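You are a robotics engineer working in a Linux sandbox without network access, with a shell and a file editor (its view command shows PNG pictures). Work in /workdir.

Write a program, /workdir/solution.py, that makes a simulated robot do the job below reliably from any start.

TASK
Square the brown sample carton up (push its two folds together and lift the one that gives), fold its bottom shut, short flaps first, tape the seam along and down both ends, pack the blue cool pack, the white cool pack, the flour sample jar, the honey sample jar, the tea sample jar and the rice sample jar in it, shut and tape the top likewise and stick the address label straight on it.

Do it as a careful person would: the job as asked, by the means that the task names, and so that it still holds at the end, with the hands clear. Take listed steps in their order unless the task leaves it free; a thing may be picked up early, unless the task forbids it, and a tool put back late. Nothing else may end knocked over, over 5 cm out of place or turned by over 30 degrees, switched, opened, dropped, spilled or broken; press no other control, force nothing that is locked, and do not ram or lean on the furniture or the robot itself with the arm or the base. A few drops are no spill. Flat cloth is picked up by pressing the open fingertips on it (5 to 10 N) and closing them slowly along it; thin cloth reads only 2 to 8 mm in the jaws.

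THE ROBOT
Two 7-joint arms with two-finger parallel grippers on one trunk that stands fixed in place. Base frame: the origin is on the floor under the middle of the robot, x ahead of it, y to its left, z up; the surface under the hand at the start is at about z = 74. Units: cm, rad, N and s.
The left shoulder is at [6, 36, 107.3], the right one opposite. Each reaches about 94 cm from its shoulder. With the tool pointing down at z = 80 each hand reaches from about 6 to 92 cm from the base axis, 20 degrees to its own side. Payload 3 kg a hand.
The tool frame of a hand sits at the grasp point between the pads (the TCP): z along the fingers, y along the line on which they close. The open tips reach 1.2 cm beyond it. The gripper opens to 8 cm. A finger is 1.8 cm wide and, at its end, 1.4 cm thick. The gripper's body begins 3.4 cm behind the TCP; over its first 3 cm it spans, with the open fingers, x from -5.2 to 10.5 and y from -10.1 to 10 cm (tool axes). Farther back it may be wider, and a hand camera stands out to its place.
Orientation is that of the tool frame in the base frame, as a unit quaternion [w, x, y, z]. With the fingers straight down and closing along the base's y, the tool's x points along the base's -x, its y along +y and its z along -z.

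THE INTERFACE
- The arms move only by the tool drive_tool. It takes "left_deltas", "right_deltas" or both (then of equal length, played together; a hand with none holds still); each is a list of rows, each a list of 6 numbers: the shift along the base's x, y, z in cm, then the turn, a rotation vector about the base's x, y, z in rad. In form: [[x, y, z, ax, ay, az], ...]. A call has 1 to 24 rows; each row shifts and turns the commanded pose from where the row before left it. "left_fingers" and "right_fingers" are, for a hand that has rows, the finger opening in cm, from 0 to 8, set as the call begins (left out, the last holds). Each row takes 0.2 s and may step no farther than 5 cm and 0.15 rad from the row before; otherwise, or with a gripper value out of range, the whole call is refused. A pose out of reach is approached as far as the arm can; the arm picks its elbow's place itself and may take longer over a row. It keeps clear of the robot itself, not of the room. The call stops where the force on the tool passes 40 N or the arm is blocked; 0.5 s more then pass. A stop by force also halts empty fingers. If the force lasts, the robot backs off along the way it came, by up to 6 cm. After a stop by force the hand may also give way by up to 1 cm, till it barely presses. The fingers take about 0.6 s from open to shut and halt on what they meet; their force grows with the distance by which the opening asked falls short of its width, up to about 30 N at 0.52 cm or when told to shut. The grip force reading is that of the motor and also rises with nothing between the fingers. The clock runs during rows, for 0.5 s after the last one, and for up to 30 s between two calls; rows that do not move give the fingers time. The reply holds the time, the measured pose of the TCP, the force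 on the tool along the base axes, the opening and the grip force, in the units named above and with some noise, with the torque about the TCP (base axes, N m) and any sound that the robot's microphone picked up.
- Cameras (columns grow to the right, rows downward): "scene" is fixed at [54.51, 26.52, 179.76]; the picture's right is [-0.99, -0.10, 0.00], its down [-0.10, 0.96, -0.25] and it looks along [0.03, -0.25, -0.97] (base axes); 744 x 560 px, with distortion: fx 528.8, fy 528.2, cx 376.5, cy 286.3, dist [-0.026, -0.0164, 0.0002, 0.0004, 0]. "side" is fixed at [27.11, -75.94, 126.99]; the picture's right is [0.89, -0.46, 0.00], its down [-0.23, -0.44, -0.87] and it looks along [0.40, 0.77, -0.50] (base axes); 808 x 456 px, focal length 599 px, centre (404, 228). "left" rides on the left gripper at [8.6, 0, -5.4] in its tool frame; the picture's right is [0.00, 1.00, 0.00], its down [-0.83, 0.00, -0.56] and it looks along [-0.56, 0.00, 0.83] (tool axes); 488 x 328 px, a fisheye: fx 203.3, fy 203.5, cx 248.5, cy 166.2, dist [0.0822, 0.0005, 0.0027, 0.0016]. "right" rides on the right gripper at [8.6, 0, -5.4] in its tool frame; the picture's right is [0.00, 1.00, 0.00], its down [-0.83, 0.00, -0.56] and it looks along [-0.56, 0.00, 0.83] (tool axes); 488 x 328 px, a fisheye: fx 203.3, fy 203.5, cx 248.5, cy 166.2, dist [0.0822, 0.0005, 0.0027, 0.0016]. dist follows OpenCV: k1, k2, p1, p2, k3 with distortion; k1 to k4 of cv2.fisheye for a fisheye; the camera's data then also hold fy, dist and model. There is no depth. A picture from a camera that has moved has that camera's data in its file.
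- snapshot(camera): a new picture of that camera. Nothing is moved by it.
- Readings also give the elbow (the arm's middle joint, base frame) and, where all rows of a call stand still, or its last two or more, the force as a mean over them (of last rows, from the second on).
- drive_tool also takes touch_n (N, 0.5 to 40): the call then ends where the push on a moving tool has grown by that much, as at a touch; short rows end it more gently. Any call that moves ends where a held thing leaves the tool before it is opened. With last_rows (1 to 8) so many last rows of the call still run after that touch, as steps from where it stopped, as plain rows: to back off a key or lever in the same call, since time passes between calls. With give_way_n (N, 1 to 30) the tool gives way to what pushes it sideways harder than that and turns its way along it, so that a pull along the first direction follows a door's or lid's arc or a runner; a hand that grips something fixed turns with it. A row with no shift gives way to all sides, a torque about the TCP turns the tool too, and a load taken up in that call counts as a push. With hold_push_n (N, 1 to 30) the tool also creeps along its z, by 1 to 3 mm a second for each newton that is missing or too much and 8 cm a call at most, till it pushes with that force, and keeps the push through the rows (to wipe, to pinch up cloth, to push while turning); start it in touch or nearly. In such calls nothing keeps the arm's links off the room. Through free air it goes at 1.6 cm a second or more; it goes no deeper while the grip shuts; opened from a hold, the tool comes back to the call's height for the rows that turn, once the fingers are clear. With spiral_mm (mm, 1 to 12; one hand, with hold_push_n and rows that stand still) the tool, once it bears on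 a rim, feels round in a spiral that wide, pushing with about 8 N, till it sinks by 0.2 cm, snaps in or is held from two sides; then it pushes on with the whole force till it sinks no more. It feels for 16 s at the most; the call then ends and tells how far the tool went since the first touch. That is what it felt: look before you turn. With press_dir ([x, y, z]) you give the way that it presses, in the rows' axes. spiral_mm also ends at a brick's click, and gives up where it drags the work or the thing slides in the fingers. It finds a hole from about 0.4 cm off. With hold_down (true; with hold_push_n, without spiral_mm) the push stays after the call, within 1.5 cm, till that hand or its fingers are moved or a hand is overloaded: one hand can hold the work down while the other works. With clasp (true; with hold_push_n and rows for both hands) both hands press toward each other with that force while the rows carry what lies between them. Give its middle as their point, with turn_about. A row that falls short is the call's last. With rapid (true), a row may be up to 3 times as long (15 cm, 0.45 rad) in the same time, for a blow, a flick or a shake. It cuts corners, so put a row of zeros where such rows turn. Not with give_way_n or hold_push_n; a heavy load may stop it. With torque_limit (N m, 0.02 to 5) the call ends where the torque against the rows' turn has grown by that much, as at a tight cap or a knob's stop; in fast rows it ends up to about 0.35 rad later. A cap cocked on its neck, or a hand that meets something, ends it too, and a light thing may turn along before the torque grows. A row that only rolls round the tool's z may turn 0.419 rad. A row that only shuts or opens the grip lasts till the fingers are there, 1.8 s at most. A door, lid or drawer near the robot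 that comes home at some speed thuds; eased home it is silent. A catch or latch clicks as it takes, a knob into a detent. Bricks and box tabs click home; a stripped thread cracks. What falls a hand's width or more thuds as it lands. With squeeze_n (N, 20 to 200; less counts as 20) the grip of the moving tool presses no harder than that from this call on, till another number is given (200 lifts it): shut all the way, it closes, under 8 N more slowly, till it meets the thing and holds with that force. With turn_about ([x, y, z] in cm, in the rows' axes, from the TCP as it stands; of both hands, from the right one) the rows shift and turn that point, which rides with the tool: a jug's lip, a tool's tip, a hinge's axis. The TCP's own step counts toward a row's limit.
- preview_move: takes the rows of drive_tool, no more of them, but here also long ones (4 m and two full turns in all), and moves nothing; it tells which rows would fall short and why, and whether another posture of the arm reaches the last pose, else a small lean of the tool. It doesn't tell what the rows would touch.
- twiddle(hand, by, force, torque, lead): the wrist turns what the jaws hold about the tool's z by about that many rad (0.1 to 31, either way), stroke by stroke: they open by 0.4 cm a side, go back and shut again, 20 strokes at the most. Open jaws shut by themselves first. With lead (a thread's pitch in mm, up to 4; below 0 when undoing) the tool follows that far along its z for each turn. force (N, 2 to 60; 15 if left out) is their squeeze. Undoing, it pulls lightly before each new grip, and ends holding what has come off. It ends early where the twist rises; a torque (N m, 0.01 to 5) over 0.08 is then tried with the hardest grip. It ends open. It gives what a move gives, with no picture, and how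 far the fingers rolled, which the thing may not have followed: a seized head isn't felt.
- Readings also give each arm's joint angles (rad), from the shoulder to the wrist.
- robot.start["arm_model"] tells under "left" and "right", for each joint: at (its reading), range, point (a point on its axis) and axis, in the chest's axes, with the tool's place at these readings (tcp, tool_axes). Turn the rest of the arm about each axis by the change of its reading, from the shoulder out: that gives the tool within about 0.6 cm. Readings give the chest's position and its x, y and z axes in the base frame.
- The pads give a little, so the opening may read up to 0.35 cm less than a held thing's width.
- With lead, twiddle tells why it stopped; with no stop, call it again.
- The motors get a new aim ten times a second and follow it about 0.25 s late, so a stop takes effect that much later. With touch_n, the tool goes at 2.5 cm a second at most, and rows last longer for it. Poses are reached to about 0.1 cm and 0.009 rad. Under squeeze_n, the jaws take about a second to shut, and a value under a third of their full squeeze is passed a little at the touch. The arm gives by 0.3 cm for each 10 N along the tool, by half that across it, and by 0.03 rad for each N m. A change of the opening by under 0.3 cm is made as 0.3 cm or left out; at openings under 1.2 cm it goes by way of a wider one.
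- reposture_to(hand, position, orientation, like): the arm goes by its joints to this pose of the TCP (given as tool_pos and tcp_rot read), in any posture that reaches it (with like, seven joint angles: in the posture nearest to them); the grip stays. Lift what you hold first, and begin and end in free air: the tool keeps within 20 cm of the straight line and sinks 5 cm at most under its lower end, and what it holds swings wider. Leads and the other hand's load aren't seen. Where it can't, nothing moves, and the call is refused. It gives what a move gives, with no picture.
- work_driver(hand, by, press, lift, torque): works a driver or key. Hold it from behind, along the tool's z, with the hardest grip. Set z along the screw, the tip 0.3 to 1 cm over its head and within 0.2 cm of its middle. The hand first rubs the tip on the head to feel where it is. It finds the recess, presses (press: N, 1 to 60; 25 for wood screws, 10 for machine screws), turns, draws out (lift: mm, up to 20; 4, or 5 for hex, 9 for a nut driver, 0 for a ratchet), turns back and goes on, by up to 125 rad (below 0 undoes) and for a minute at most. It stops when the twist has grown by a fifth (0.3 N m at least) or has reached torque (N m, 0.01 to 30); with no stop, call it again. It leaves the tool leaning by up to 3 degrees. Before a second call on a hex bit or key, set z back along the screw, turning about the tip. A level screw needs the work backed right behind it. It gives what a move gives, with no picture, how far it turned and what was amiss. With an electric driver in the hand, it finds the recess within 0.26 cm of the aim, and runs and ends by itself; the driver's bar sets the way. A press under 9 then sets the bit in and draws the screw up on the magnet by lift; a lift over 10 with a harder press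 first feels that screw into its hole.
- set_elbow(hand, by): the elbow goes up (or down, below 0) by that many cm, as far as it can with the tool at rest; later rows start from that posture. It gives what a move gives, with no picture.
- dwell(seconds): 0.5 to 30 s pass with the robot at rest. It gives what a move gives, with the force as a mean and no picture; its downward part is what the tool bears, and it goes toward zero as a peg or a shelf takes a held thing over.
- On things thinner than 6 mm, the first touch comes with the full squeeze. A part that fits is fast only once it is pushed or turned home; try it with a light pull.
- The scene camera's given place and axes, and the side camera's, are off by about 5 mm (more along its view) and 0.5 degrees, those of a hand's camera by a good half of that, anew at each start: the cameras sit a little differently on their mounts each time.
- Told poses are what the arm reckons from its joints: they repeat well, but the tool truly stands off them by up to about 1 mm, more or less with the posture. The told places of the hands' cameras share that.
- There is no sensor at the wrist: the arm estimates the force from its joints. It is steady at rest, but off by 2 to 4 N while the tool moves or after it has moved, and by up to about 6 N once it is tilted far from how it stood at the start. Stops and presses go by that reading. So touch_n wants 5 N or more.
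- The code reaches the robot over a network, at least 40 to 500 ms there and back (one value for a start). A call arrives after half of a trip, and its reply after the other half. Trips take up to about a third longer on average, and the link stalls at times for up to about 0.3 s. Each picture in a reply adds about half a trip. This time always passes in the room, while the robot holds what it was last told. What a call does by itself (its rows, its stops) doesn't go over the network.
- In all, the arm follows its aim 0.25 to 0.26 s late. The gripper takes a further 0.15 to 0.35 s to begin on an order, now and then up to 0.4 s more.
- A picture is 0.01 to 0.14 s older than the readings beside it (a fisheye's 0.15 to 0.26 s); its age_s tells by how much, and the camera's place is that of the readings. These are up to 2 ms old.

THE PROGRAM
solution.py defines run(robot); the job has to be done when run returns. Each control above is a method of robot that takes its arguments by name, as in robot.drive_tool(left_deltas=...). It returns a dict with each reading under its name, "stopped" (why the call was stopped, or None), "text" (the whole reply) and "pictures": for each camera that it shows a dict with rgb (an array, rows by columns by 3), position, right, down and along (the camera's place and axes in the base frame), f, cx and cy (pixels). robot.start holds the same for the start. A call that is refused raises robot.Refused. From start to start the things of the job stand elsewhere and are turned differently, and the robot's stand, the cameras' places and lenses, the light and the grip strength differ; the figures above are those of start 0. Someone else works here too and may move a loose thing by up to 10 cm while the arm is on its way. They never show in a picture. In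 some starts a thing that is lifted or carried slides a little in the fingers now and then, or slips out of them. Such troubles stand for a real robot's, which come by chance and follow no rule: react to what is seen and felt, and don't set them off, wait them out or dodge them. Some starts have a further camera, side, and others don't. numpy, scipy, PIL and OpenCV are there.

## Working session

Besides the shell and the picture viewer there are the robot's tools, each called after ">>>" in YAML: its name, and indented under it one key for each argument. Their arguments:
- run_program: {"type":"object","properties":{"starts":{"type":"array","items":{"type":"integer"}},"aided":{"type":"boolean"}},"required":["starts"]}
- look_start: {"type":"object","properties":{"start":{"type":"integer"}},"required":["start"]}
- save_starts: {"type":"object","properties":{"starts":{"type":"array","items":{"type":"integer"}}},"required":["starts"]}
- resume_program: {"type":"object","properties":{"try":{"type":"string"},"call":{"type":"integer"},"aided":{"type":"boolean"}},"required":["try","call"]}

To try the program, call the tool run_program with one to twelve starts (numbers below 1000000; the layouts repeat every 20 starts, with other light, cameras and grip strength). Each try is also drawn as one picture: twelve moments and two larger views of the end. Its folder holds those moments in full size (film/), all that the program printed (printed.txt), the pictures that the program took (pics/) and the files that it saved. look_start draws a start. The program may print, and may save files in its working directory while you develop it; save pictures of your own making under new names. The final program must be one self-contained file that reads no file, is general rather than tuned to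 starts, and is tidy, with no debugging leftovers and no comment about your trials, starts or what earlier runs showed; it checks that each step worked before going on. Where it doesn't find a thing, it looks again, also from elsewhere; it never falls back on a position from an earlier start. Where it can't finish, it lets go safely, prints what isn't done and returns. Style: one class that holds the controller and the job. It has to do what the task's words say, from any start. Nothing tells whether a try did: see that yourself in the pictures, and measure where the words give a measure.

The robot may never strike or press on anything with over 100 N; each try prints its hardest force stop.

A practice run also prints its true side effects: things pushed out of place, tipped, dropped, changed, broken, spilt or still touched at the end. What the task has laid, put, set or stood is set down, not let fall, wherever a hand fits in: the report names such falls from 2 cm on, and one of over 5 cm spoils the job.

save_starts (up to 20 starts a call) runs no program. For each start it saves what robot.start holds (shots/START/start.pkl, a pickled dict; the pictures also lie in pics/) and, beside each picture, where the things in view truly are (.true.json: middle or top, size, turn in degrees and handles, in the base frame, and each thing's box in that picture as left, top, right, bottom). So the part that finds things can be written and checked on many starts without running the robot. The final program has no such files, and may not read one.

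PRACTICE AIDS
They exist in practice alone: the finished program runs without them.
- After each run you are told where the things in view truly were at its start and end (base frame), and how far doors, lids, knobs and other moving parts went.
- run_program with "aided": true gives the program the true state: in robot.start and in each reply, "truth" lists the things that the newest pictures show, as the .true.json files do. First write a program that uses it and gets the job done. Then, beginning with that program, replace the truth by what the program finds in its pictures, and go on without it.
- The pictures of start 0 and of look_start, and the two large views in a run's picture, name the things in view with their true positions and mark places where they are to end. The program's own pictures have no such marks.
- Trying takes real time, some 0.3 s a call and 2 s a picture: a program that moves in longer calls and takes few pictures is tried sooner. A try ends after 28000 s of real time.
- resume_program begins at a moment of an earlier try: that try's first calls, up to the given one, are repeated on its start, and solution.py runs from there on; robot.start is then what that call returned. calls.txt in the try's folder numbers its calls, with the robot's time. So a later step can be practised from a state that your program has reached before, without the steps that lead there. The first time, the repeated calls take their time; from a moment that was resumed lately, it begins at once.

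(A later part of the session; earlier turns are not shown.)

View /workdir/v/a.png

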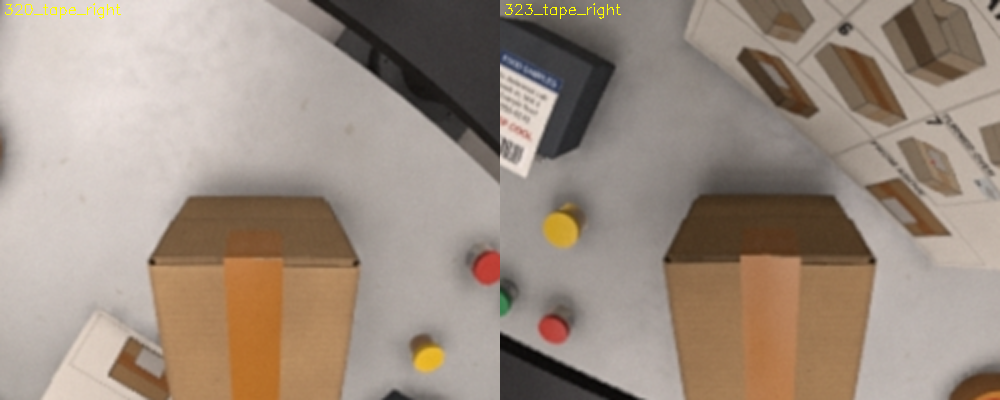

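```bash
cd /workdir/dev; ls; wc -l src/*; cat b; cat src/00_head* src/10_ctl*
```

```text
b
cam.py
e1.py
e2.py
e3.py
e4.py
e5.py
e6.py
e7.py
f1.py
g1.py
g2.py
hdr.py
k1.py
k2.py
k3.py
kin.py
lay.py
lf
lg
lgs
lib0.py
mk.sh
mont.py
p1.py
p2.py
p2lib.py
p3.py
p3lib.py
p4.py
p5.py
p6.py
p7.py
sm
src
src_ctx8a
sub.py
t.py
t1.py
t2.py
t3.py
t4.py
t5.py
t6.py
t_ik.py
v1.py
v2.py
v3.py
v4.py
v5.py
v6.py
vis.py
vw.py
x1.py
x9.py
x_label_ok.py
xe.py
xj.py
xs.py
xt.py
zf.py
  109 src/00_head.py
  194 src/10_ctl.py
   67 src/15_cam.py
  213 src/17_fit.py
  466 src/30_work.py
  202 src/40_pack.py
   53 src/50_label.py
   35 src/60_job.py
  101 src/80_dev.py
   16 src/82_truth.py
    2 src/89_run.py
 1458 total
#!/usr/bin/env python3
"""build solution.py: ./b [final] [notruth] [from=RUN:STAGE] [until=STAGE] [check=a,b] [x=extra.py]"""
import sys, glob, base64, pickle, py_compile
a = dict((x.split('=', 1) + [1])[:2] for x in sys.argv[1:])
fs = sorted(glob.glob('/workdir/dev/src/*.py')); num = lambda f: int(f.split('/')[-1][:2])
src = ''.join(open(f).read() for f in fs if num(f) < 80)
if 'final' in a: src = src.rstrip() + '\n\n\ndef run(robot):\n    Packer(robot).run()\n'
else:
    cfg = {k: a[k] for k in ('until',) if k in a}; cfg['check'] = a.get('check', '').split(',')
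    if 'rows' in a: cfg['rows'] = int(a['rows'])
    if 'budget' in a: cfg['budget'] = int(a['budget'])
    if 'from' in a:
        r, st = a['from'].split(':'); d = glob.glob(f'/workdir/runs/{r}*')[0]; raw = open(f'{d}/state_{st}.pkl', 'rb').read()
        cfg['state'] = base64.b64encode(raw).decode(); print('resume', d.split('/')[-1], 'call', pickle.loads(raw).get('n', 0))
    src += f'\nCFG = {cfg!r}\n' + open('/workdir/dev/src/80_dev.py').read()
    if 'notruth' not in a: src += open('/workdir/dev/src/82_truth.py').read()
    if 'x' in a: src += open('/workdir/dev/' + a['x']).read()
    src += open('/workdir/dev/src/89_run.py').read()
open('/workdir/solution.py', 'w').write(src); py_compile.compile('/workdir/solution.py', doraise=True)
"""Erects a flat carton, tapes its bottom, packs it, tapes its top and labels it. Units: cm, degrees, N."""
import cv2
import numpy as np
from scipy import ndimage, optimize, stats
from scipy.spatial.transform import Rotation

X, Y, Z = np.eye(3)
HANDS = ('left', 'right')
ROWS = 24                       # the most that one call takes
TABLE, LOW, HIGH = 74, 87, 106  # height of the table top, of a hand clear of the loose things, of the carton too
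LONG, SHORT = 12.2, 8.7         # from the carton's middle to the middle of an end wall, of a side wall
CARD, FLAP = .35, 8.6           # the card's thickness, a flap's length
BOTTOM_UP, TOP_UP = 92.9, 84.6  # height of the shut face with the carton upside down, upright
LANE, PARK = -20, -66           # y at which the carton is worked on, at which the tape gun waits
WORK, TAPE = 90, 32             # heading of the carton's long axis for packing, for taping
PACKING = (  # thing, lane, where along the carton it is set down, where its rim is then shoved to
    ('blue cool pack', -1, 2.5, 6.7), ('white cool pack', -1, -1.75, -6.7), ('flour sample jar', 1, 2.5, 7.15),
    ('honey sample jar', 1, 2.5, 2.5), ('tea sample jar', 1, -1.7, 0), ('rice sample jar', -1, 0, 0))
TINTS = {'brown': ((.26, .01, -.27), 16), 'orange': ((.52, 0, -.52), 12), 'red': ((.7, -.32, -.38), 12),
         'yellow': ((.47, .2, -.67), 9), 'green': ((-.36, .44, -.08), 22), 'blue': ((-.3, -.02, .32), 20)}
WHITES = {'white': 1, 'pale': .9}  # brightness against the table's from which on a thing counts as such
CHART, CELL = ((14, 112), (-84, 66)), .2  # the stretch of the table top that is charted, and how finely


def vec(*values):
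    return np.array(values, float)


def unit(v):
    return np.asarray(v, float) / np.linalg.norm(v)


def sin(deg):
    return np.sin(np.radians(deg))


def cos(deg):
    return np.cos(np.radians(deg))


def rot(axis, deg):
    return Rotation.from_rotvec(unit(axis) * np.radians(deg)).as_matrix()


def heading(deg):
    return vec(cos(deg), sin(deg), 0)


def bearing(v):
    return float(np.degrees(np.arctan2(v[1], v[0])))


def frame(z, x):
    """The tool's axes with the fingers along z and the camera's side toward x."""
    z = unit(z)
    x = unit(x - z * (x @ z))
    return np.column_stack([x, np.cross(z, x), z])


def leaning(side, deg, camera):
    """The tool's axes with the fingers down and the wrist leaning toward a side."""
    return frame(-Z * cos(deg) - side * sin(deg), camera)


def block(x, y, low, high):
    """The corners of a block of these half lengths, between two heights."""
    return np.array([(i * x, j * y, z) for i in (-1, 1) for j in (-1, 1) for z in (low, high)])


def drum(radius, low, high):
    return np.array([radius * heading(angle) + z * Z for angle in range(0, 360, 20) for z in (low, high)])


def placed(points, pose):
    """The points of a shape that stands at x, y and heading."""
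    return points @ np.array([heading(pose[2]), heading(pose[2] + 90), Z]) + vec(*pose[:2], 0)


LID, PACK = drum(2.3, 76.9, 78.1), block(4.25, 2.5, 75, 76.4)
THINGS = {  # how well it has to fit, the headings to try, then the convex parts with their colours
    'flat carton': (.42, range(-90, 90, 15), ('brown', block(13.6, 20.55, 74.2, 75))),
    'tape gun': (.33, range(0, 360, 10), ('red', drum(3.3, 79.8, 79.8)), ('orange', drum(5.35, 74.6, 79.5)),
                 ('red', block(6.25, 1.1, 75.2, 78.6) - (12.8, 2.83, 0))),
    'label': (.45, range(-40, 41, 20), ('white', block(3.3, 3.8, 81.5, 81.5) + 1.65 * X),
              ('black', block(5.9, 6, 74.3, 81.4) + 3.35 * X)),
    'blue cool pack': (.47, range(0, 180, 20), ('blue', PACK)),
    'white cool pack': (.44, range(0, 180, 20), ('pale', PACK)),
    'flour sample jar': (.5, [0], ('red', LID)),
    'honey sample jar': (.5, [0], ('yellow', LID)),
    'tea sample jar': (.5, [0], ('green', LID)),
    'rice sample jar': (.5, [0], ('black', LID)),
}
FEEDER = np.vstack([block(6.3, 6.3, 74, 81.5) + 3.35 * X, block(5.2, 4.1, 81.5, 81.5)])
GUN = np.vstack([drum(5.8, 74, 80), block(15.8, 1.8, 74, 80) - (3.7, 4.4, 0)])
BODIES = {'label': FEEDER, 'tape gun': GUN, 'flat carton': block(13.6, 20.55, 74, 75.2),
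          **{name: drum(2.4, 74, 78.1) if 'jar' in name else block(4.25, 2.5, 74, 76.4) for name, *_ in PACKING}}
PALM = np.array([(x, y, -3.4) for x in (-2.2, 2.2) for y in np.linspace(-10.1, 10.1, 9)]  # the hand's underside
                + [(x, y, z) for x, z in ((-5.2, -4.5), (7.7, -4.9), (10.5, -4.9)) for y in (-1.8, 1.8)])
WRIST = drum(6.5, -15, -27)[::3]


class Trouble(Exception):
    """A step did not work."""


class Stuck(Exception):
    """A step did not work however often it was begun."""


class Packer:
    def __init__(self, robot):
        self.robot = robot
        self.now = robot.start
        self.aim = {hand: self.pose(hand) for hand in HANDS}
        self.arms, self.chest = robot.start['arm_model'], vec(*robot.start['chest position'])
        self.heard = ''
        self.edge, self.back, self.wall = 22, 112, 53
        self.work_place = self.tape_place = self.gun_home = self.gun_park = None
        self.places = {}  # x, y and heading of the things on the table
        self.fallen = {}  # things that have slipped, with the tilt at which they lie
        self.held = {}    # for a hand, its load and the pose in which it took that
        self.middle, self.yaw, self.level = None, WORK, BOTTOM_UP
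        self.shape = None  # the carton's half length, half width and height while it is a plain block
        self.gun_taken, self.gun_turn, self.gun_sunk, self.gun_reach = None, np.eye(3), 0, 0

    # ------------------------------------------------------------------ moving and feeling

    def pose(self, hand):
        w, x, y, z = self.now[hand + '_tcp_rot']
        return vec(*self.now[hand + '_tool_pos']), Rotation.from_quat([x, y, z, w]).as_matrix()

    def force(self, hand):
        return vec(*self.now[hand + '_force'])

    def width(self, hand):
        return self.now[hand + '_gripper_width']

    def call(self, name, **args):
        try:
            reply = getattr(self.robot, name)(**args)
        except self.robot.Refused as refusal:
            raise Trouble(refusal) from None
        if 'left_tool_pos' in reply:
            self.now = reply
        self.heard += ''.join(line for line in reply['text'].splitlines() if line.startswith('heard'))
        return reply

    def move(self, left=None, right=None, step=4., turn=.14, grip=None, **options):
        """Drives the hands through equally many poses; None in a pose keeps that part. Tells whether a touch ended it."""
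        paths = {hand: path for hand, path in zip(HANDS, (left, right)) if path}
        rows, ends = {hand: [] for hand in paths}, {hand: [] for hand in paths}
        last = dict(self.aim)
        for poses in zip(*paths.values()):
            legs = {}
            for hand, (p, axes) in zip(paths, poses):
                p0, axes0 = last[hand]
                last[hand] = (p0 if p is None else p, axes0 if axes is None else axes)
                legs[hand] = (p0, axes0, last[hand][0] - p0, Rotation.from_matrix(last[hand][1] @ axes0.T).as_rotvec())
            count = max(1, *(int(np.ceil(max(np.linalg.norm(shift) / step, np.linalg.norm(spin) / turn) - 1e-6))
                             for _, _, shift, spin in legs.values()))
            for hand, (p0, axes0, shift, spin) in legs.items():
                for k in range(1, count + 1):
                    rows[hand].append((np.r_[shift, spin] / count).tolist())
                    ends[hand].append((p0 + shift * k / count,
                                       Rotation.from_rotvec(spin * k / count).as_matrix() @ axes0))
        fingers = {hand + '_fingers': float(width) for hand, width in (grip or {}).items()}
        for first in range(0, len(next(iter(rows.values()))), ROWS):
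            reply = self.call('drive_tool', **{hand + '_deltas': rows[hand][first:first + ROWS] for hand in paths},
                              **fingers, **options)
            for hand in paths:
                self.aim[hand] = ends[hand][first:first + ROWS][-1]
            short = 'out of reach' in reply['text'] and any(
                np.linalg.norm(self.aim[hand][0] - self.pose(hand)[0]) > .6 for hand in paths)
            if reply['stopped'] or 'out of reach' in reply['text']:
                self.aim.update({hand: self.pose(hand) for hand in (HANDS if reply['stopped'] else paths)})
            if 'as much as was asked' in (reply['stopped'] or ''):
                return True
            if reply['stopped'] or short:
                raise Trouble(reply['stopped'] or 'a pose is out of reach')
        return False

    def go(self, hand, *poses, width=None, **options):
        return self.move(**{hand: poses}, grip=None if width is None else {hand: width}, **options)

    def shift(self, hand, by, **options):
        return self.go(hand, (self.aim[hand][0] + by, None), **options)

    def both(self, poses, **options):
        return self.move([pair[0] for pair in poses], [pair[1] for pair in poses], **options)

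    def grip(self, hand, width, **options):
        self.go(hand, *[(None, None)] * 4, width=width, **options)
        return self.width(hand)

    def wait(self, seconds):
        self.call('dwell', seconds=seconds)

    def press(self, hand, way, newtons, reach, stiffness=45., rest=None):
        """Moves along a way in short steps till the hand pushes that hard. Tells whether it does."""
        rest = self.force(hand) if rest is None else rest
        gone = 0
        for _ in range(int(reach / .15) + 1):
            lacking = newtons + (self.force(hand) - rest) @ way
            if lacking < 1 or gone >= reach:
                break
            step = float(np.clip(lacking / stiffness, .08, .4))
            self.go(hand, (self.aim[hand][0] + step * way, None), (None, None))
            gone += step
        return newtons + (self.force(hand) - rest) @ way < 1

    def retire(self, *hands):
        """Lifts hands clear and takes them to the side."""
        rests = {hand: vec(48, 28 if hand == 'left' else -48, 110) for hand in hands}
        hands = [hand for hand in hands if np.linalg.norm(self.aim[hand][0] - rests[hand]) > 1]
        if any(self.aim[hand][0][2] < 109 for hand in hands):
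            self.move(**{hand: [self.rise(hand, 110)] for hand in hands})
        for hand in hands:
            self.carry(hand, rests[hand])

    def carry(self, hand, p, spin=180., pitch=0., height=HIGH):
        """Takes a hand over the table to a place, with the camera toward a heading and the elbow up.

        In a plain move the elbow would drift sideways as the wrist turns, and there is a wall beside it.
        """
        if self.aim[hand][0][2] < height - .5:
            self.go(hand, self.rise(hand, height))
        side = 1 if hand == 'left' else -1
        inward = np.arctan2(36 - side * p[1], p[0] - 6)
        self.swing(hand, vec(p[0], p[1], max(p[2], height)), leaning(heading(spin), pitch, heading(spin)),
                   [inward, .2, 0, 2, 0, 1, inward + side * np.radians(spin - 180)])

    def swing(self, hand, p, axes, like):
        """Takes a hand to a pose with the arm in a posture like the given one, but with the elbow off the wall."""
        def misfit(joints):
            tcp, tool, outmost = self.arm(hand, joints)
            return np.r_[tcp - p, 30 * Rotation.from_matrix(tool @ axes.T).as_rotvec(), .2 * (joints - like),
                         max(outmost + 4 - self.wall, 0)]

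        low, high = np.array(self.arms[hand]['range']).T + [[.06], [-.06]]
        joints = optimize.least_squares(misfit, np.clip(like, low, high), bounds=(low, high), max_nfev=40).x
        reply = self.call('reposture_to', hand=hand, position=p.tolist(), like=joints.tolist(),
                          orientation=np.roll(Rotation.from_matrix(axes).as_quat(), 1).tolist())
        self.aim[hand] = self.pose(hand)
        if reply['stopped']:
            raise Trouble(reply['stopped'])

    def arm(self, hand, joints):
        """The tool's place and axes at these joint angles, and the greatest y that the elbow's housing reaches."""
        model = self.arms[hand]
        turn, shift, hinges = np.eye(3), self.chest, []
        for point, axis, change in zip(np.array(model['point']), np.array(model['axis']), joints - np.array(model['at'])):
            hinges.append((turn @ point + shift, turn @ axis))
            turn = turn @ rot(axis, np.degrees(change))
            shift = hinges[-1][0] - turn @ point
        elbow, axis = hinges[3]
        return turn @ model['tcp'] + shift, turn @ np.array(model['tool_axes']).T, elbow[1] + 7.2 * abs(axis[1]) + 6.3

    def rise(self, hand, z):
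        """The pose of a hand, raised to at least that height."""
        p, axes = self.aim[hand]
        return vec(p[0], p[1], max(p[2], z)), axes

    def set_down(self, hand, p, axes):
        """Lowers a hand's load toward a pose till it stands, and lets go of it."""
        z = self.aim[hand][0][2]
        self.go(hand, *[(vec(*p[:2], min(z, most)), axes) for most in (HIGH, p[2] + 8)], step=3, turn=.1)
        self.go(hand, (p, axes), step=.5, touch_n=14)
        self.grip(hand, min(self.width(hand) + 3, 8))
        del self.held[hand]
        self.shift(hand, 20 * Z)

    def let_go(self):
        """Takes the hands off the work, after they have put back what they carry."""
        self.wait(2)
        for hand, (name, p, axes) in list(self.held.items()):
            if self.width(hand) < 1 and name != 'label':
                self.places[name] = vec(*self.pose(hand)[0][:2], self.places[name][2])
                self.fallen[name] = 0
                del self.held[hand]
        for hand in HANDS:
            if hand not in self.held:
                self.grip(hand, max(self.width(hand), 2.5))
            self.shift(hand, -3 * self.aim[hand][1][:, 2], step=1.5)
            self.go(hand, self.rise(hand, HIGH))
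        for hand, (name, p, axes) in list(self.held.items()):
            self.set_down(hand, p, axes)
        self.retire(*HANDS)

    # ------------------------------------------------------------------ the carton's frame

    @property
    def along(self):
        """The carton's long axis, toward its left or far end."""
        return heading(self.yaw)

    @property
    def across(self):
        """The carton's short axis, toward its near or left side."""
        return heading(self.yaw + 90)

    def at(self, along, across, z):
        return vec(*self.middle[:2], z) + along * self.along + across * self.across
```

```bash
cd /workdir/dev; cat src/15_cam* src/17_fit*
```

```text
    # ------------------------------------------------------------------ seeing

    @staticmethod
    def pixels(picture, points):
        """Where points of the base frame lie in a picture; nan behind the camera."""
        offset = points - np.asarray(picture['position'])
        x, y, z = (offset @ np.asarray(picture[axis]) for axis in ('right', 'down', 'along'))
        k = picture.get('dist', np.zeros(5))
        if picture.get('model') == 'fisheye':
            radius = np.hypot(x, y) + 1e-9
            angle = np.arctan2(radius, z)
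            gain = angle * np.polyval([*k[3::-1], 1], angle ** 2) / radius
            u, v = x * gain, y * gain
        else:
            z = np.where(z > 1, z, np.nan)
            x, y = x / z, y / z
            square = np.where(x * x + y * y < 1.2, x * x + y * y, np.nan)
            gain = np.polyval([k[4], k[1], k[0], 1], square)
            u = x * gain + 2 * k[2] * x * y + k[3] * (square + 2 * x * x)
            v = y * gain + 2 * k[3] * x * y + k[2] * (square + 2 * y * y)
        return picture['f'] * u + picture['cx'], picture.get('fy', picture['f']) * v + picture['cy']

    def colours(self, picture, points):
        """The colours that a picture shows at a grid of points."""
        u, v = (np.nan_to_num(p, nan=-9).astype(np.float32) for p in self.pixels(picture, points))
        return cv2.remap(picture['rgb'], u, v, cv2.INTER_LINEAR).astype(np.float32) + 2

    def chart(self, picture):
        """The picture as it falls on the table top, with colours relative to the top's own.

        The chart's rows run along x and its columns along y.
        """
        x, y = np.meshgrid(*(np.arange(low, high, CELL) for low, high in CHART), indexing='ij')
        u, v = (np.nan_to_num(p, nan=-9).astype(np.float32)
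                for p in self.pixels(picture, np.dstack([x, y, np.full_like(x, TABLE)])))
        rows, columns = picture['rgb'].shape[:2]
        seen = (u > 1) & (u < columns - 2) & (v > 1) & (v < rows - 2)
        if picture.get('model') == 'fisheye':
            seen &= (v < .66 * rows) & (np.hypot(u - columns / 2, v - rows / 2) < .47 * columns)
        rgb = cv2.GaussianBlur(cv2.remap(picture['rgb'], u, v, cv2.INTER_CUBIC).astype(np.float32), (0, 0), .8) + 2
        light = rgb.mean(axis=2)
        tint = rgb / light[..., None]
        grey = seen & (np.abs(tint - 1).max(axis=2) < .16) & (light > 50) & (x > self.edge) & (y > -75) & (y < 48)
        if grey.sum() < 500:
            raise Trouble('the table is not in view')
        own = np.median(tint[grey], axis=0)
        grey = seen & (np.abs(tint - own).max(axis=2) < .05) & (light > .7 * np.median(light[grey]))
        coarse = np.where(grey, light, np.nan)[::10, ::10]
        nearest = ndimage.distance_transform_edt(np.isnan(coarse), return_distances=False, return_indices=True)
        ground = ndimage.gaussian_filter(ndimage.median_filter(coarse[tuple(nearest)], 11), 1.5)
        rgb /= own * cv2.resize(ground, light.shape[::-1])[..., None]
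        return {'eye': np.asarray(picture['position']), 'rgb': rgb, 'seen': seen}

    @staticmethod
    def cells(chart, points):
        """Where points of the base frame lie in a chart, as rows and columns."""
        eye = chart['eye']
        fallen = eye + (points - eye) * ((eye[2] - TABLE) / (eye[2] - points[..., 2]))[..., None]
        return (fallen[..., :2] - np.array(CHART)[:, 0]) / CELL

    @staticmethod
    def place(chart, cell, z):
        """The point at that height which lies at a row and column of a chart."""
        eye = chart['eye']
        fallen = vec(*(np.asarray(cell) * CELL + np.array(CHART)[:, 0]), TABLE)
        return eye + (fallen - eye) * (eye[2] - z) / (eye[2] - TABLE)


    @staticmethod
    def likeness(chart, colour):
        """How much each cell of a chart has that colour, from 0 to 1."""
        light = chart['rgb'].mean(axis=2)
        tint = chart['rgb'] / light[..., None] - 1
        strength = np.linalg.norm(tint, axis=2)
        if colour == 'any':
            like = np.clip(np.max([(strength - .05) / .07, (light - 1.1) / .15, (.7 - light) / .2], axis=0), 0, 1)
        elif colour in WHITES:
            like = np.clip((light - WHITES[colour]) / .23, 0, 1) * np.clip((.3 - strength) / .1, 0, 1)
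        elif colour == 'black':
            like = np.clip((.85 - light) / .35, 0, 1) * np.clip((.4 - strength) / .15, 0, 1)
        else:
            own, spread = vec(*TINTS[colour][0]), TINTS[colour][1]
            share = tint @ unit(own)
            off = np.degrees(np.arccos(np.clip(share / (strength + 1e-6), -1, 1)))
            like = np.clip(1.5 * share / np.linalg.norm(own) - .3, 0, 1) * np.clip(2 - off / spread, 0, 1)
        return np.where(chart['seen'], like, 0).astype(np.float32)

    def contrast(self, chart, like, corners, margin):
        """How well the outline of a convex body parts a colour from its surroundings, at most 1."""
        hull = cv2.convexHull(self.cells(chart, corners).astype(np.float32))[:, 0].astype(float)
        hull = np.vstack([hull, hull[:1]])
        sides = np.diff(hull, axis=0)
        lengths = np.linalg.norm(sides, axis=1) + 1e-9
        run = np.r_[0, np.cumsum(lengths)]
        marks = (np.arange(96) + .5) / 96 * run[-1]
        side = np.searchsorted(run, marks) - 1
        way = sides[side] / lengths[side, None]
        edge, outward = hull[side] + way * (marks - run[side])[:, None], way[:, ::-1] * (1, -1) * margin / CELL
        inner, outer, *seen = (ndimage.map_coordinates(layer, (edge + k * outward).T, order=1)
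                               for layer, k in ((like, -1), (like, 1), (chart['seen'], -2), (chart['seen'], 2)))
        seen = seen[0] & seen[1]
        return float(((inner - outer) * seen).sum() / max(seen.sum(), 60))

    def fit(self, chart, parts, guesses, margin=.4):
        """Finds, from guesses on, the x, y and heading at which convex parts fit their likenesses best, and how well."""
        def misfit(pose, stage):
            return -np.mean([self.contrast(chart, layers[stage], placed(corners, pose), widths[stage])
                             for layers, corners in blurred])

        size = max(np.linalg.norm(corners[:, :2], axis=1).max() for _, corners in parts)
        widths = max(2 * margin, size / 12), margin
        blurred = [([cv2.GaussianBlur(like, (0, 0), blur / CELL) for blur in (.75 * widths[0], margin / 2)], corners)
                   for like, corners in parts]
        found = []
        for pose in sorted(guesses, key=lambda guess: misfit(guess, 0))[:4]:
            for stage, width in enumerate(widths):
                simplex = pose + np.vstack([0 * X, np.diag([width, width, np.degrees(width / size)])])
                best = optimize.minimize(misfit, pose, (stage,), 'Nelder-Mead', options={
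                    'initial_simplex': simplex, 'xatol': .02, 'fatol': 1e-3, 'maxfev': 150})
                pose = best.x
            found.append((-best.fun, pose))
        return max(found, key=lambda pair: pair[0], default=(0, None))

    def patches(self, chart, like, part):
        """The middles of the most marked patches of a colour on the table that are about as large as a part."""
        small, radius = like[::2, ::2], np.ptp(part[:, :2], axis=0).mean() / 2
        inner, outer = (cv2.GaussianBlur(small, (0, 0), k * radius / CELL / 2) for k in (.5, 1.1))
        relief = inner - outer
        peaks = np.argwhere((relief == ndimage.maximum_filter(relief, int(radius / CELL / 2))) & (relief > .06))
        places = [self.place(chart, 2 * peak, part[:, 2].mean()) for peak in peaks[np.argsort(-relief[tuple(peaks.T)])]]
        return [p for p in places if self.edge + 1 < p[0] < 95 and p[1] < self.wall][:6]

    def blank(self, chart, like, corners):
        hull = cv2.convexHull(np.round(self.cells(chart, corners)[:, ::-1]).astype(np.int32))
        cv2.fillConvexPoly(like, hull, 0)

    def sight(self, chart, name, near=False):
        """How well a thing shows in a chart, and its x, y and heading; with near, only where it last was."""
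        _, headings, *parts = THINGS[name]
        parts = [(self.likeness(chart, colour), corners) for colour, corners in parts]
        like, corners = parts[0]
        for other in {'label', 'tape gun'} & set(self.places) - {name}:
            self.blank(chart, like, placed(BODIES[other], self.places[other]))
        if self.middle is not None:
            self.blank(chart, like, self.carton_body(.5))
        if near:
            return self.fit(chart, parts, [self.places[name]])
        return self.fit(chart, parts, [vec(*(p - placed(corners.mean(axis=0), (0, 0, yaw)))[:2], yaw)
                                       for p in self.patches(chart, like, corners) for yaw in headings])

    def sight_fallen(self, chart, name):
        """How well a jar that may lie any way up shows in a chart, its x, y and heading, and its tilt."""
        lid, whole = (self.likeness(chart, colour) for colour in (THINGS[name][2][0], 'any'))
        whole = np.maximum(whole, lid)
        for body in self.obstacles(name, margin=.5)[1:]:
            self.blank(chart, lid, body)
            self.blank(chart, whole, body)
        found = [(0, None, 0)]
        for guess in self.patches(chart, whole, BODIES[name]):
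            cell = np.round(self.cells(chart, guess)).astype(int)
            windows = [cv2.getRectSubPix(like, (91, 91), cell[::-1].tolist()) for like in (lid, whole)]
            for tilt, yaw in [(0, 0), (180, 0)] + [(90, yaw) for yaw in range(0, 360, 12)]:
                masks = self.draw_jar(chart, guess, rot(Z, yaw) @ rot(Y, tilt))
                around = cv2.dilate(masks[1], np.ones((9, 9)))
                error = sum(weight * cv2.matchTemplate(window, mask, cv2.TM_SQDIFF, mask=around)
                            for window, mask, weight in zip(windows, masks, (1.5, 1))) / masks[1].sum()
                least, _, (column, row), _ = cv2.minMaxLoc(error)
                found.append((1 - least, vec(*self.place(chart, cell + (row, column) - 10, guess[2])[:2], yaw), tilt))
        return max(found, key=lambda option: option[0])

    def draw_jar(self, chart, middle, turn):
        """The cells round its middle in which a chart would show a jar's lid, and those of the whole jar."""
        masks = np.zeros((2, 71, 71), np.float32)
        parts = [(drum(2.3, .85, 2.05) @ turn.T + middle, 1), (drum(2.15, -2.05, .85) @ turn.T + middle, 0)]
        for corners, lid in parts[::-1 if (chart['eye'] - middle) @ turn[:, 2] > 0 else 1]:
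            cells = self.cells(chart, corners) - np.round(self.cells(chart, middle)) + 35
            for mask, value in zip(masks, (lid, 1)):
                cv2.fillConvexPoly(mask, cv2.convexHull(np.round(cells[:, ::-1]).astype(np.int32)), value)
        return masks

    def picture(self, camera):
        return self.call('snapshot', camera=camera)['pictures'][camera]

    def look(self, camera):
        return self.chart(self.picture(camera))

    def view(self, hand, x, y, z=112., spin=180):
        """The picture from a hand that is taken there."""
        self.carry(hand, vec(x, y, z), spin)
        self.go(hand, (vec(x, y, z), None), (None, None), (None, None), width=8)
        return self.picture(hand)

    def spot(self, name, *charts, near=False):
        """Notes where a thing is, if one of the charts shows it. Tells whether one does."""
        if name in self.fallen and 'jar' in name:
            least, (score, place, tilt) = .42, self.sight_fallen(charts[0], name)
            self.fallen[name] = tilt if score > least else self.fallen[name]
        else:
            least = THINGS[name][0]
            score, place = max((self.sight(chart, name, near) for chart in charts), key=lambda pair: pair[0])
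        self.note('spot', name, round(score, 2), place)
        if score > least:
            self.places[name] = place
        return score > least

    def search(self, name):
        """Looks for a thing all over the table, from one place after another. Tells whether it was found."""
        for hand, x, y in (('left', 58, 5), ('left', 40, 25), ('left', 62, 30), ('right', 40, -15), ('right', 66, -15),
                           ('right', 40, -50), ('right', 62, -50)):
            self.retire(*(other for other in HANDS if other != hand))
            if self.spot(name, self.chart(self.view(hand, x, y))):
                return True
        return False

    def find(self, name, hand, height):
        """Where a thing is now, seen from close by."""
        for _ in range(4):
            x, y, _ = self.places[name]
            if self.spot(name, self.chart(self.view(hand, max(x - 4, 32), float(np.clip(y, -68, 38)), height))):
                if np.linalg.norm(self.places[name][:2] - (x, y)) < 4:
                    return self.places[name]
            elif not self.search(name):
                break
        raise Trouble(f'the {name} was not found')

    def measure_table(self, charts):
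        """Finds the table's near edge, the wall at its left and the foot of whatever stands at its back."""
        x, y = (np.arange(low, high, CELL) for low, high in CHART)
        edges, walls, feet = [(.06, self.edge)], [(.06, self.wall)], [self.back]
        for chart in charts:
            rgb = cv2.GaussianBlur(chart['rgb'], (0, 0), 2)
            seen = ndimage.binary_erosion(chart['seen'], iterations=8)
            steps = [np.linalg.norm(np.roll(rgb, 3, axis) - np.roll(rgb, -3, axis), axis=2) for axis in (0, 1)]
            edges += [(np.percentile(steps[0][row, seen[row]], 30), x[row]) for row in np.flatnonzero(x < 55)
                      if seen[row].sum() > 250]
            walls += [(np.percentile(steps[1][rows, column], 30), y[column]) for column in np.flatnonzero(y > 48)
                      if (rows := seen[:, column] & (x > 48)).sum() > 100]
            warm = ((rgb[..., 0] - rgb[..., 2]) / rgb.mean(axis=2) > .06).astype(np.float32) * seen
            for name, body in (('flat carton', block(15.5, 22.5, 74, 75)), ('tape gun', GUN), ('label', FEEDER)):
                self.blank(chart, warm, placed(body, self.places[name]))
            warm = cv2.erode(warm, np.ones((10, 25), np.uint8))[:, (y > -32) & (y < -2)].any(axis=1)
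            feet += list(x[warm & (x > self.places['flat carton'][0])][:1] - 1)
        self.edge, self.wall, self.back = max(edges)[1], max(walls)[1], min(feet)

    def survey(self):
        """Finds all things, and the places where there is room to work."""
        self.retire(*HANDS)
        charts = []
        for x in (36, 58):
            self.both([[(vec(x, y, 112), None) for y in (26, -30)]] * 3, grip={'left': 8, 'right': 8})
            charts += [self.look(hand) for hand in HANDS]
        for name in THINGS:
            if not self.spot(name, *charts) and not self.search(name):
                raise Trouble(f'the {name} was not found')
        self.measure_table(charts)
        self.note('table', self.edge, self.wall, self.back)
        self.work_place = vec(min(max(54, self.edge + 10), self.back - 12), LANE, TABLE)
        self.tape_place = vec(min(max(57, self.edge + 13), self.back - 16.5), LANE, TABLE)
        self.gun_home = self.places['tape gun']
        self.gun_park = vec(float(np.clip(self.gun_home[0], self.edge + 18, 68)), PARK + 2.83, 0)
        self.retire(*HANDS)

    def check_carton(self):
        """Looks at the carton from before and behind, which cancels the camera's errors, and notes where it stands.

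        Gives the two pictures.
        """
        body = block(*self.shape[:2], TABLE, self.shape[2])
        self.retire('left')
        for _ in range(3):
            x, y, z = self.at(0, 0, min(self.shape[2] + 24, 120))
            pictures = [self.view('right', *(vec(x, y, z) - 17 * heading(spin - 180)), spin) for spin in (TAPE + 180, TAPE + 360)]
            guesses = [vec(x + i, y + j, self.yaw + turn) for i in range(-12, 13, 4) for j in range(-12, 13, 4)
                       for turn in (-20, 0, 20)]
            fits = [self.fit(chart, [(self.likeness(chart, 'brown'), body)], guesses) for chart in map(self.chart, pictures)]
            score, off = np.mean([fit[0] for fit in fits]), np.mean([fit[1] for fit in fits], axis=0) - (x, y, self.yaw)
            self.note('carton', round(score, 2), off, [fit[1] - (x, y, self.yaw) for fit in fits])
            self.retire('right')
            return pictures
```

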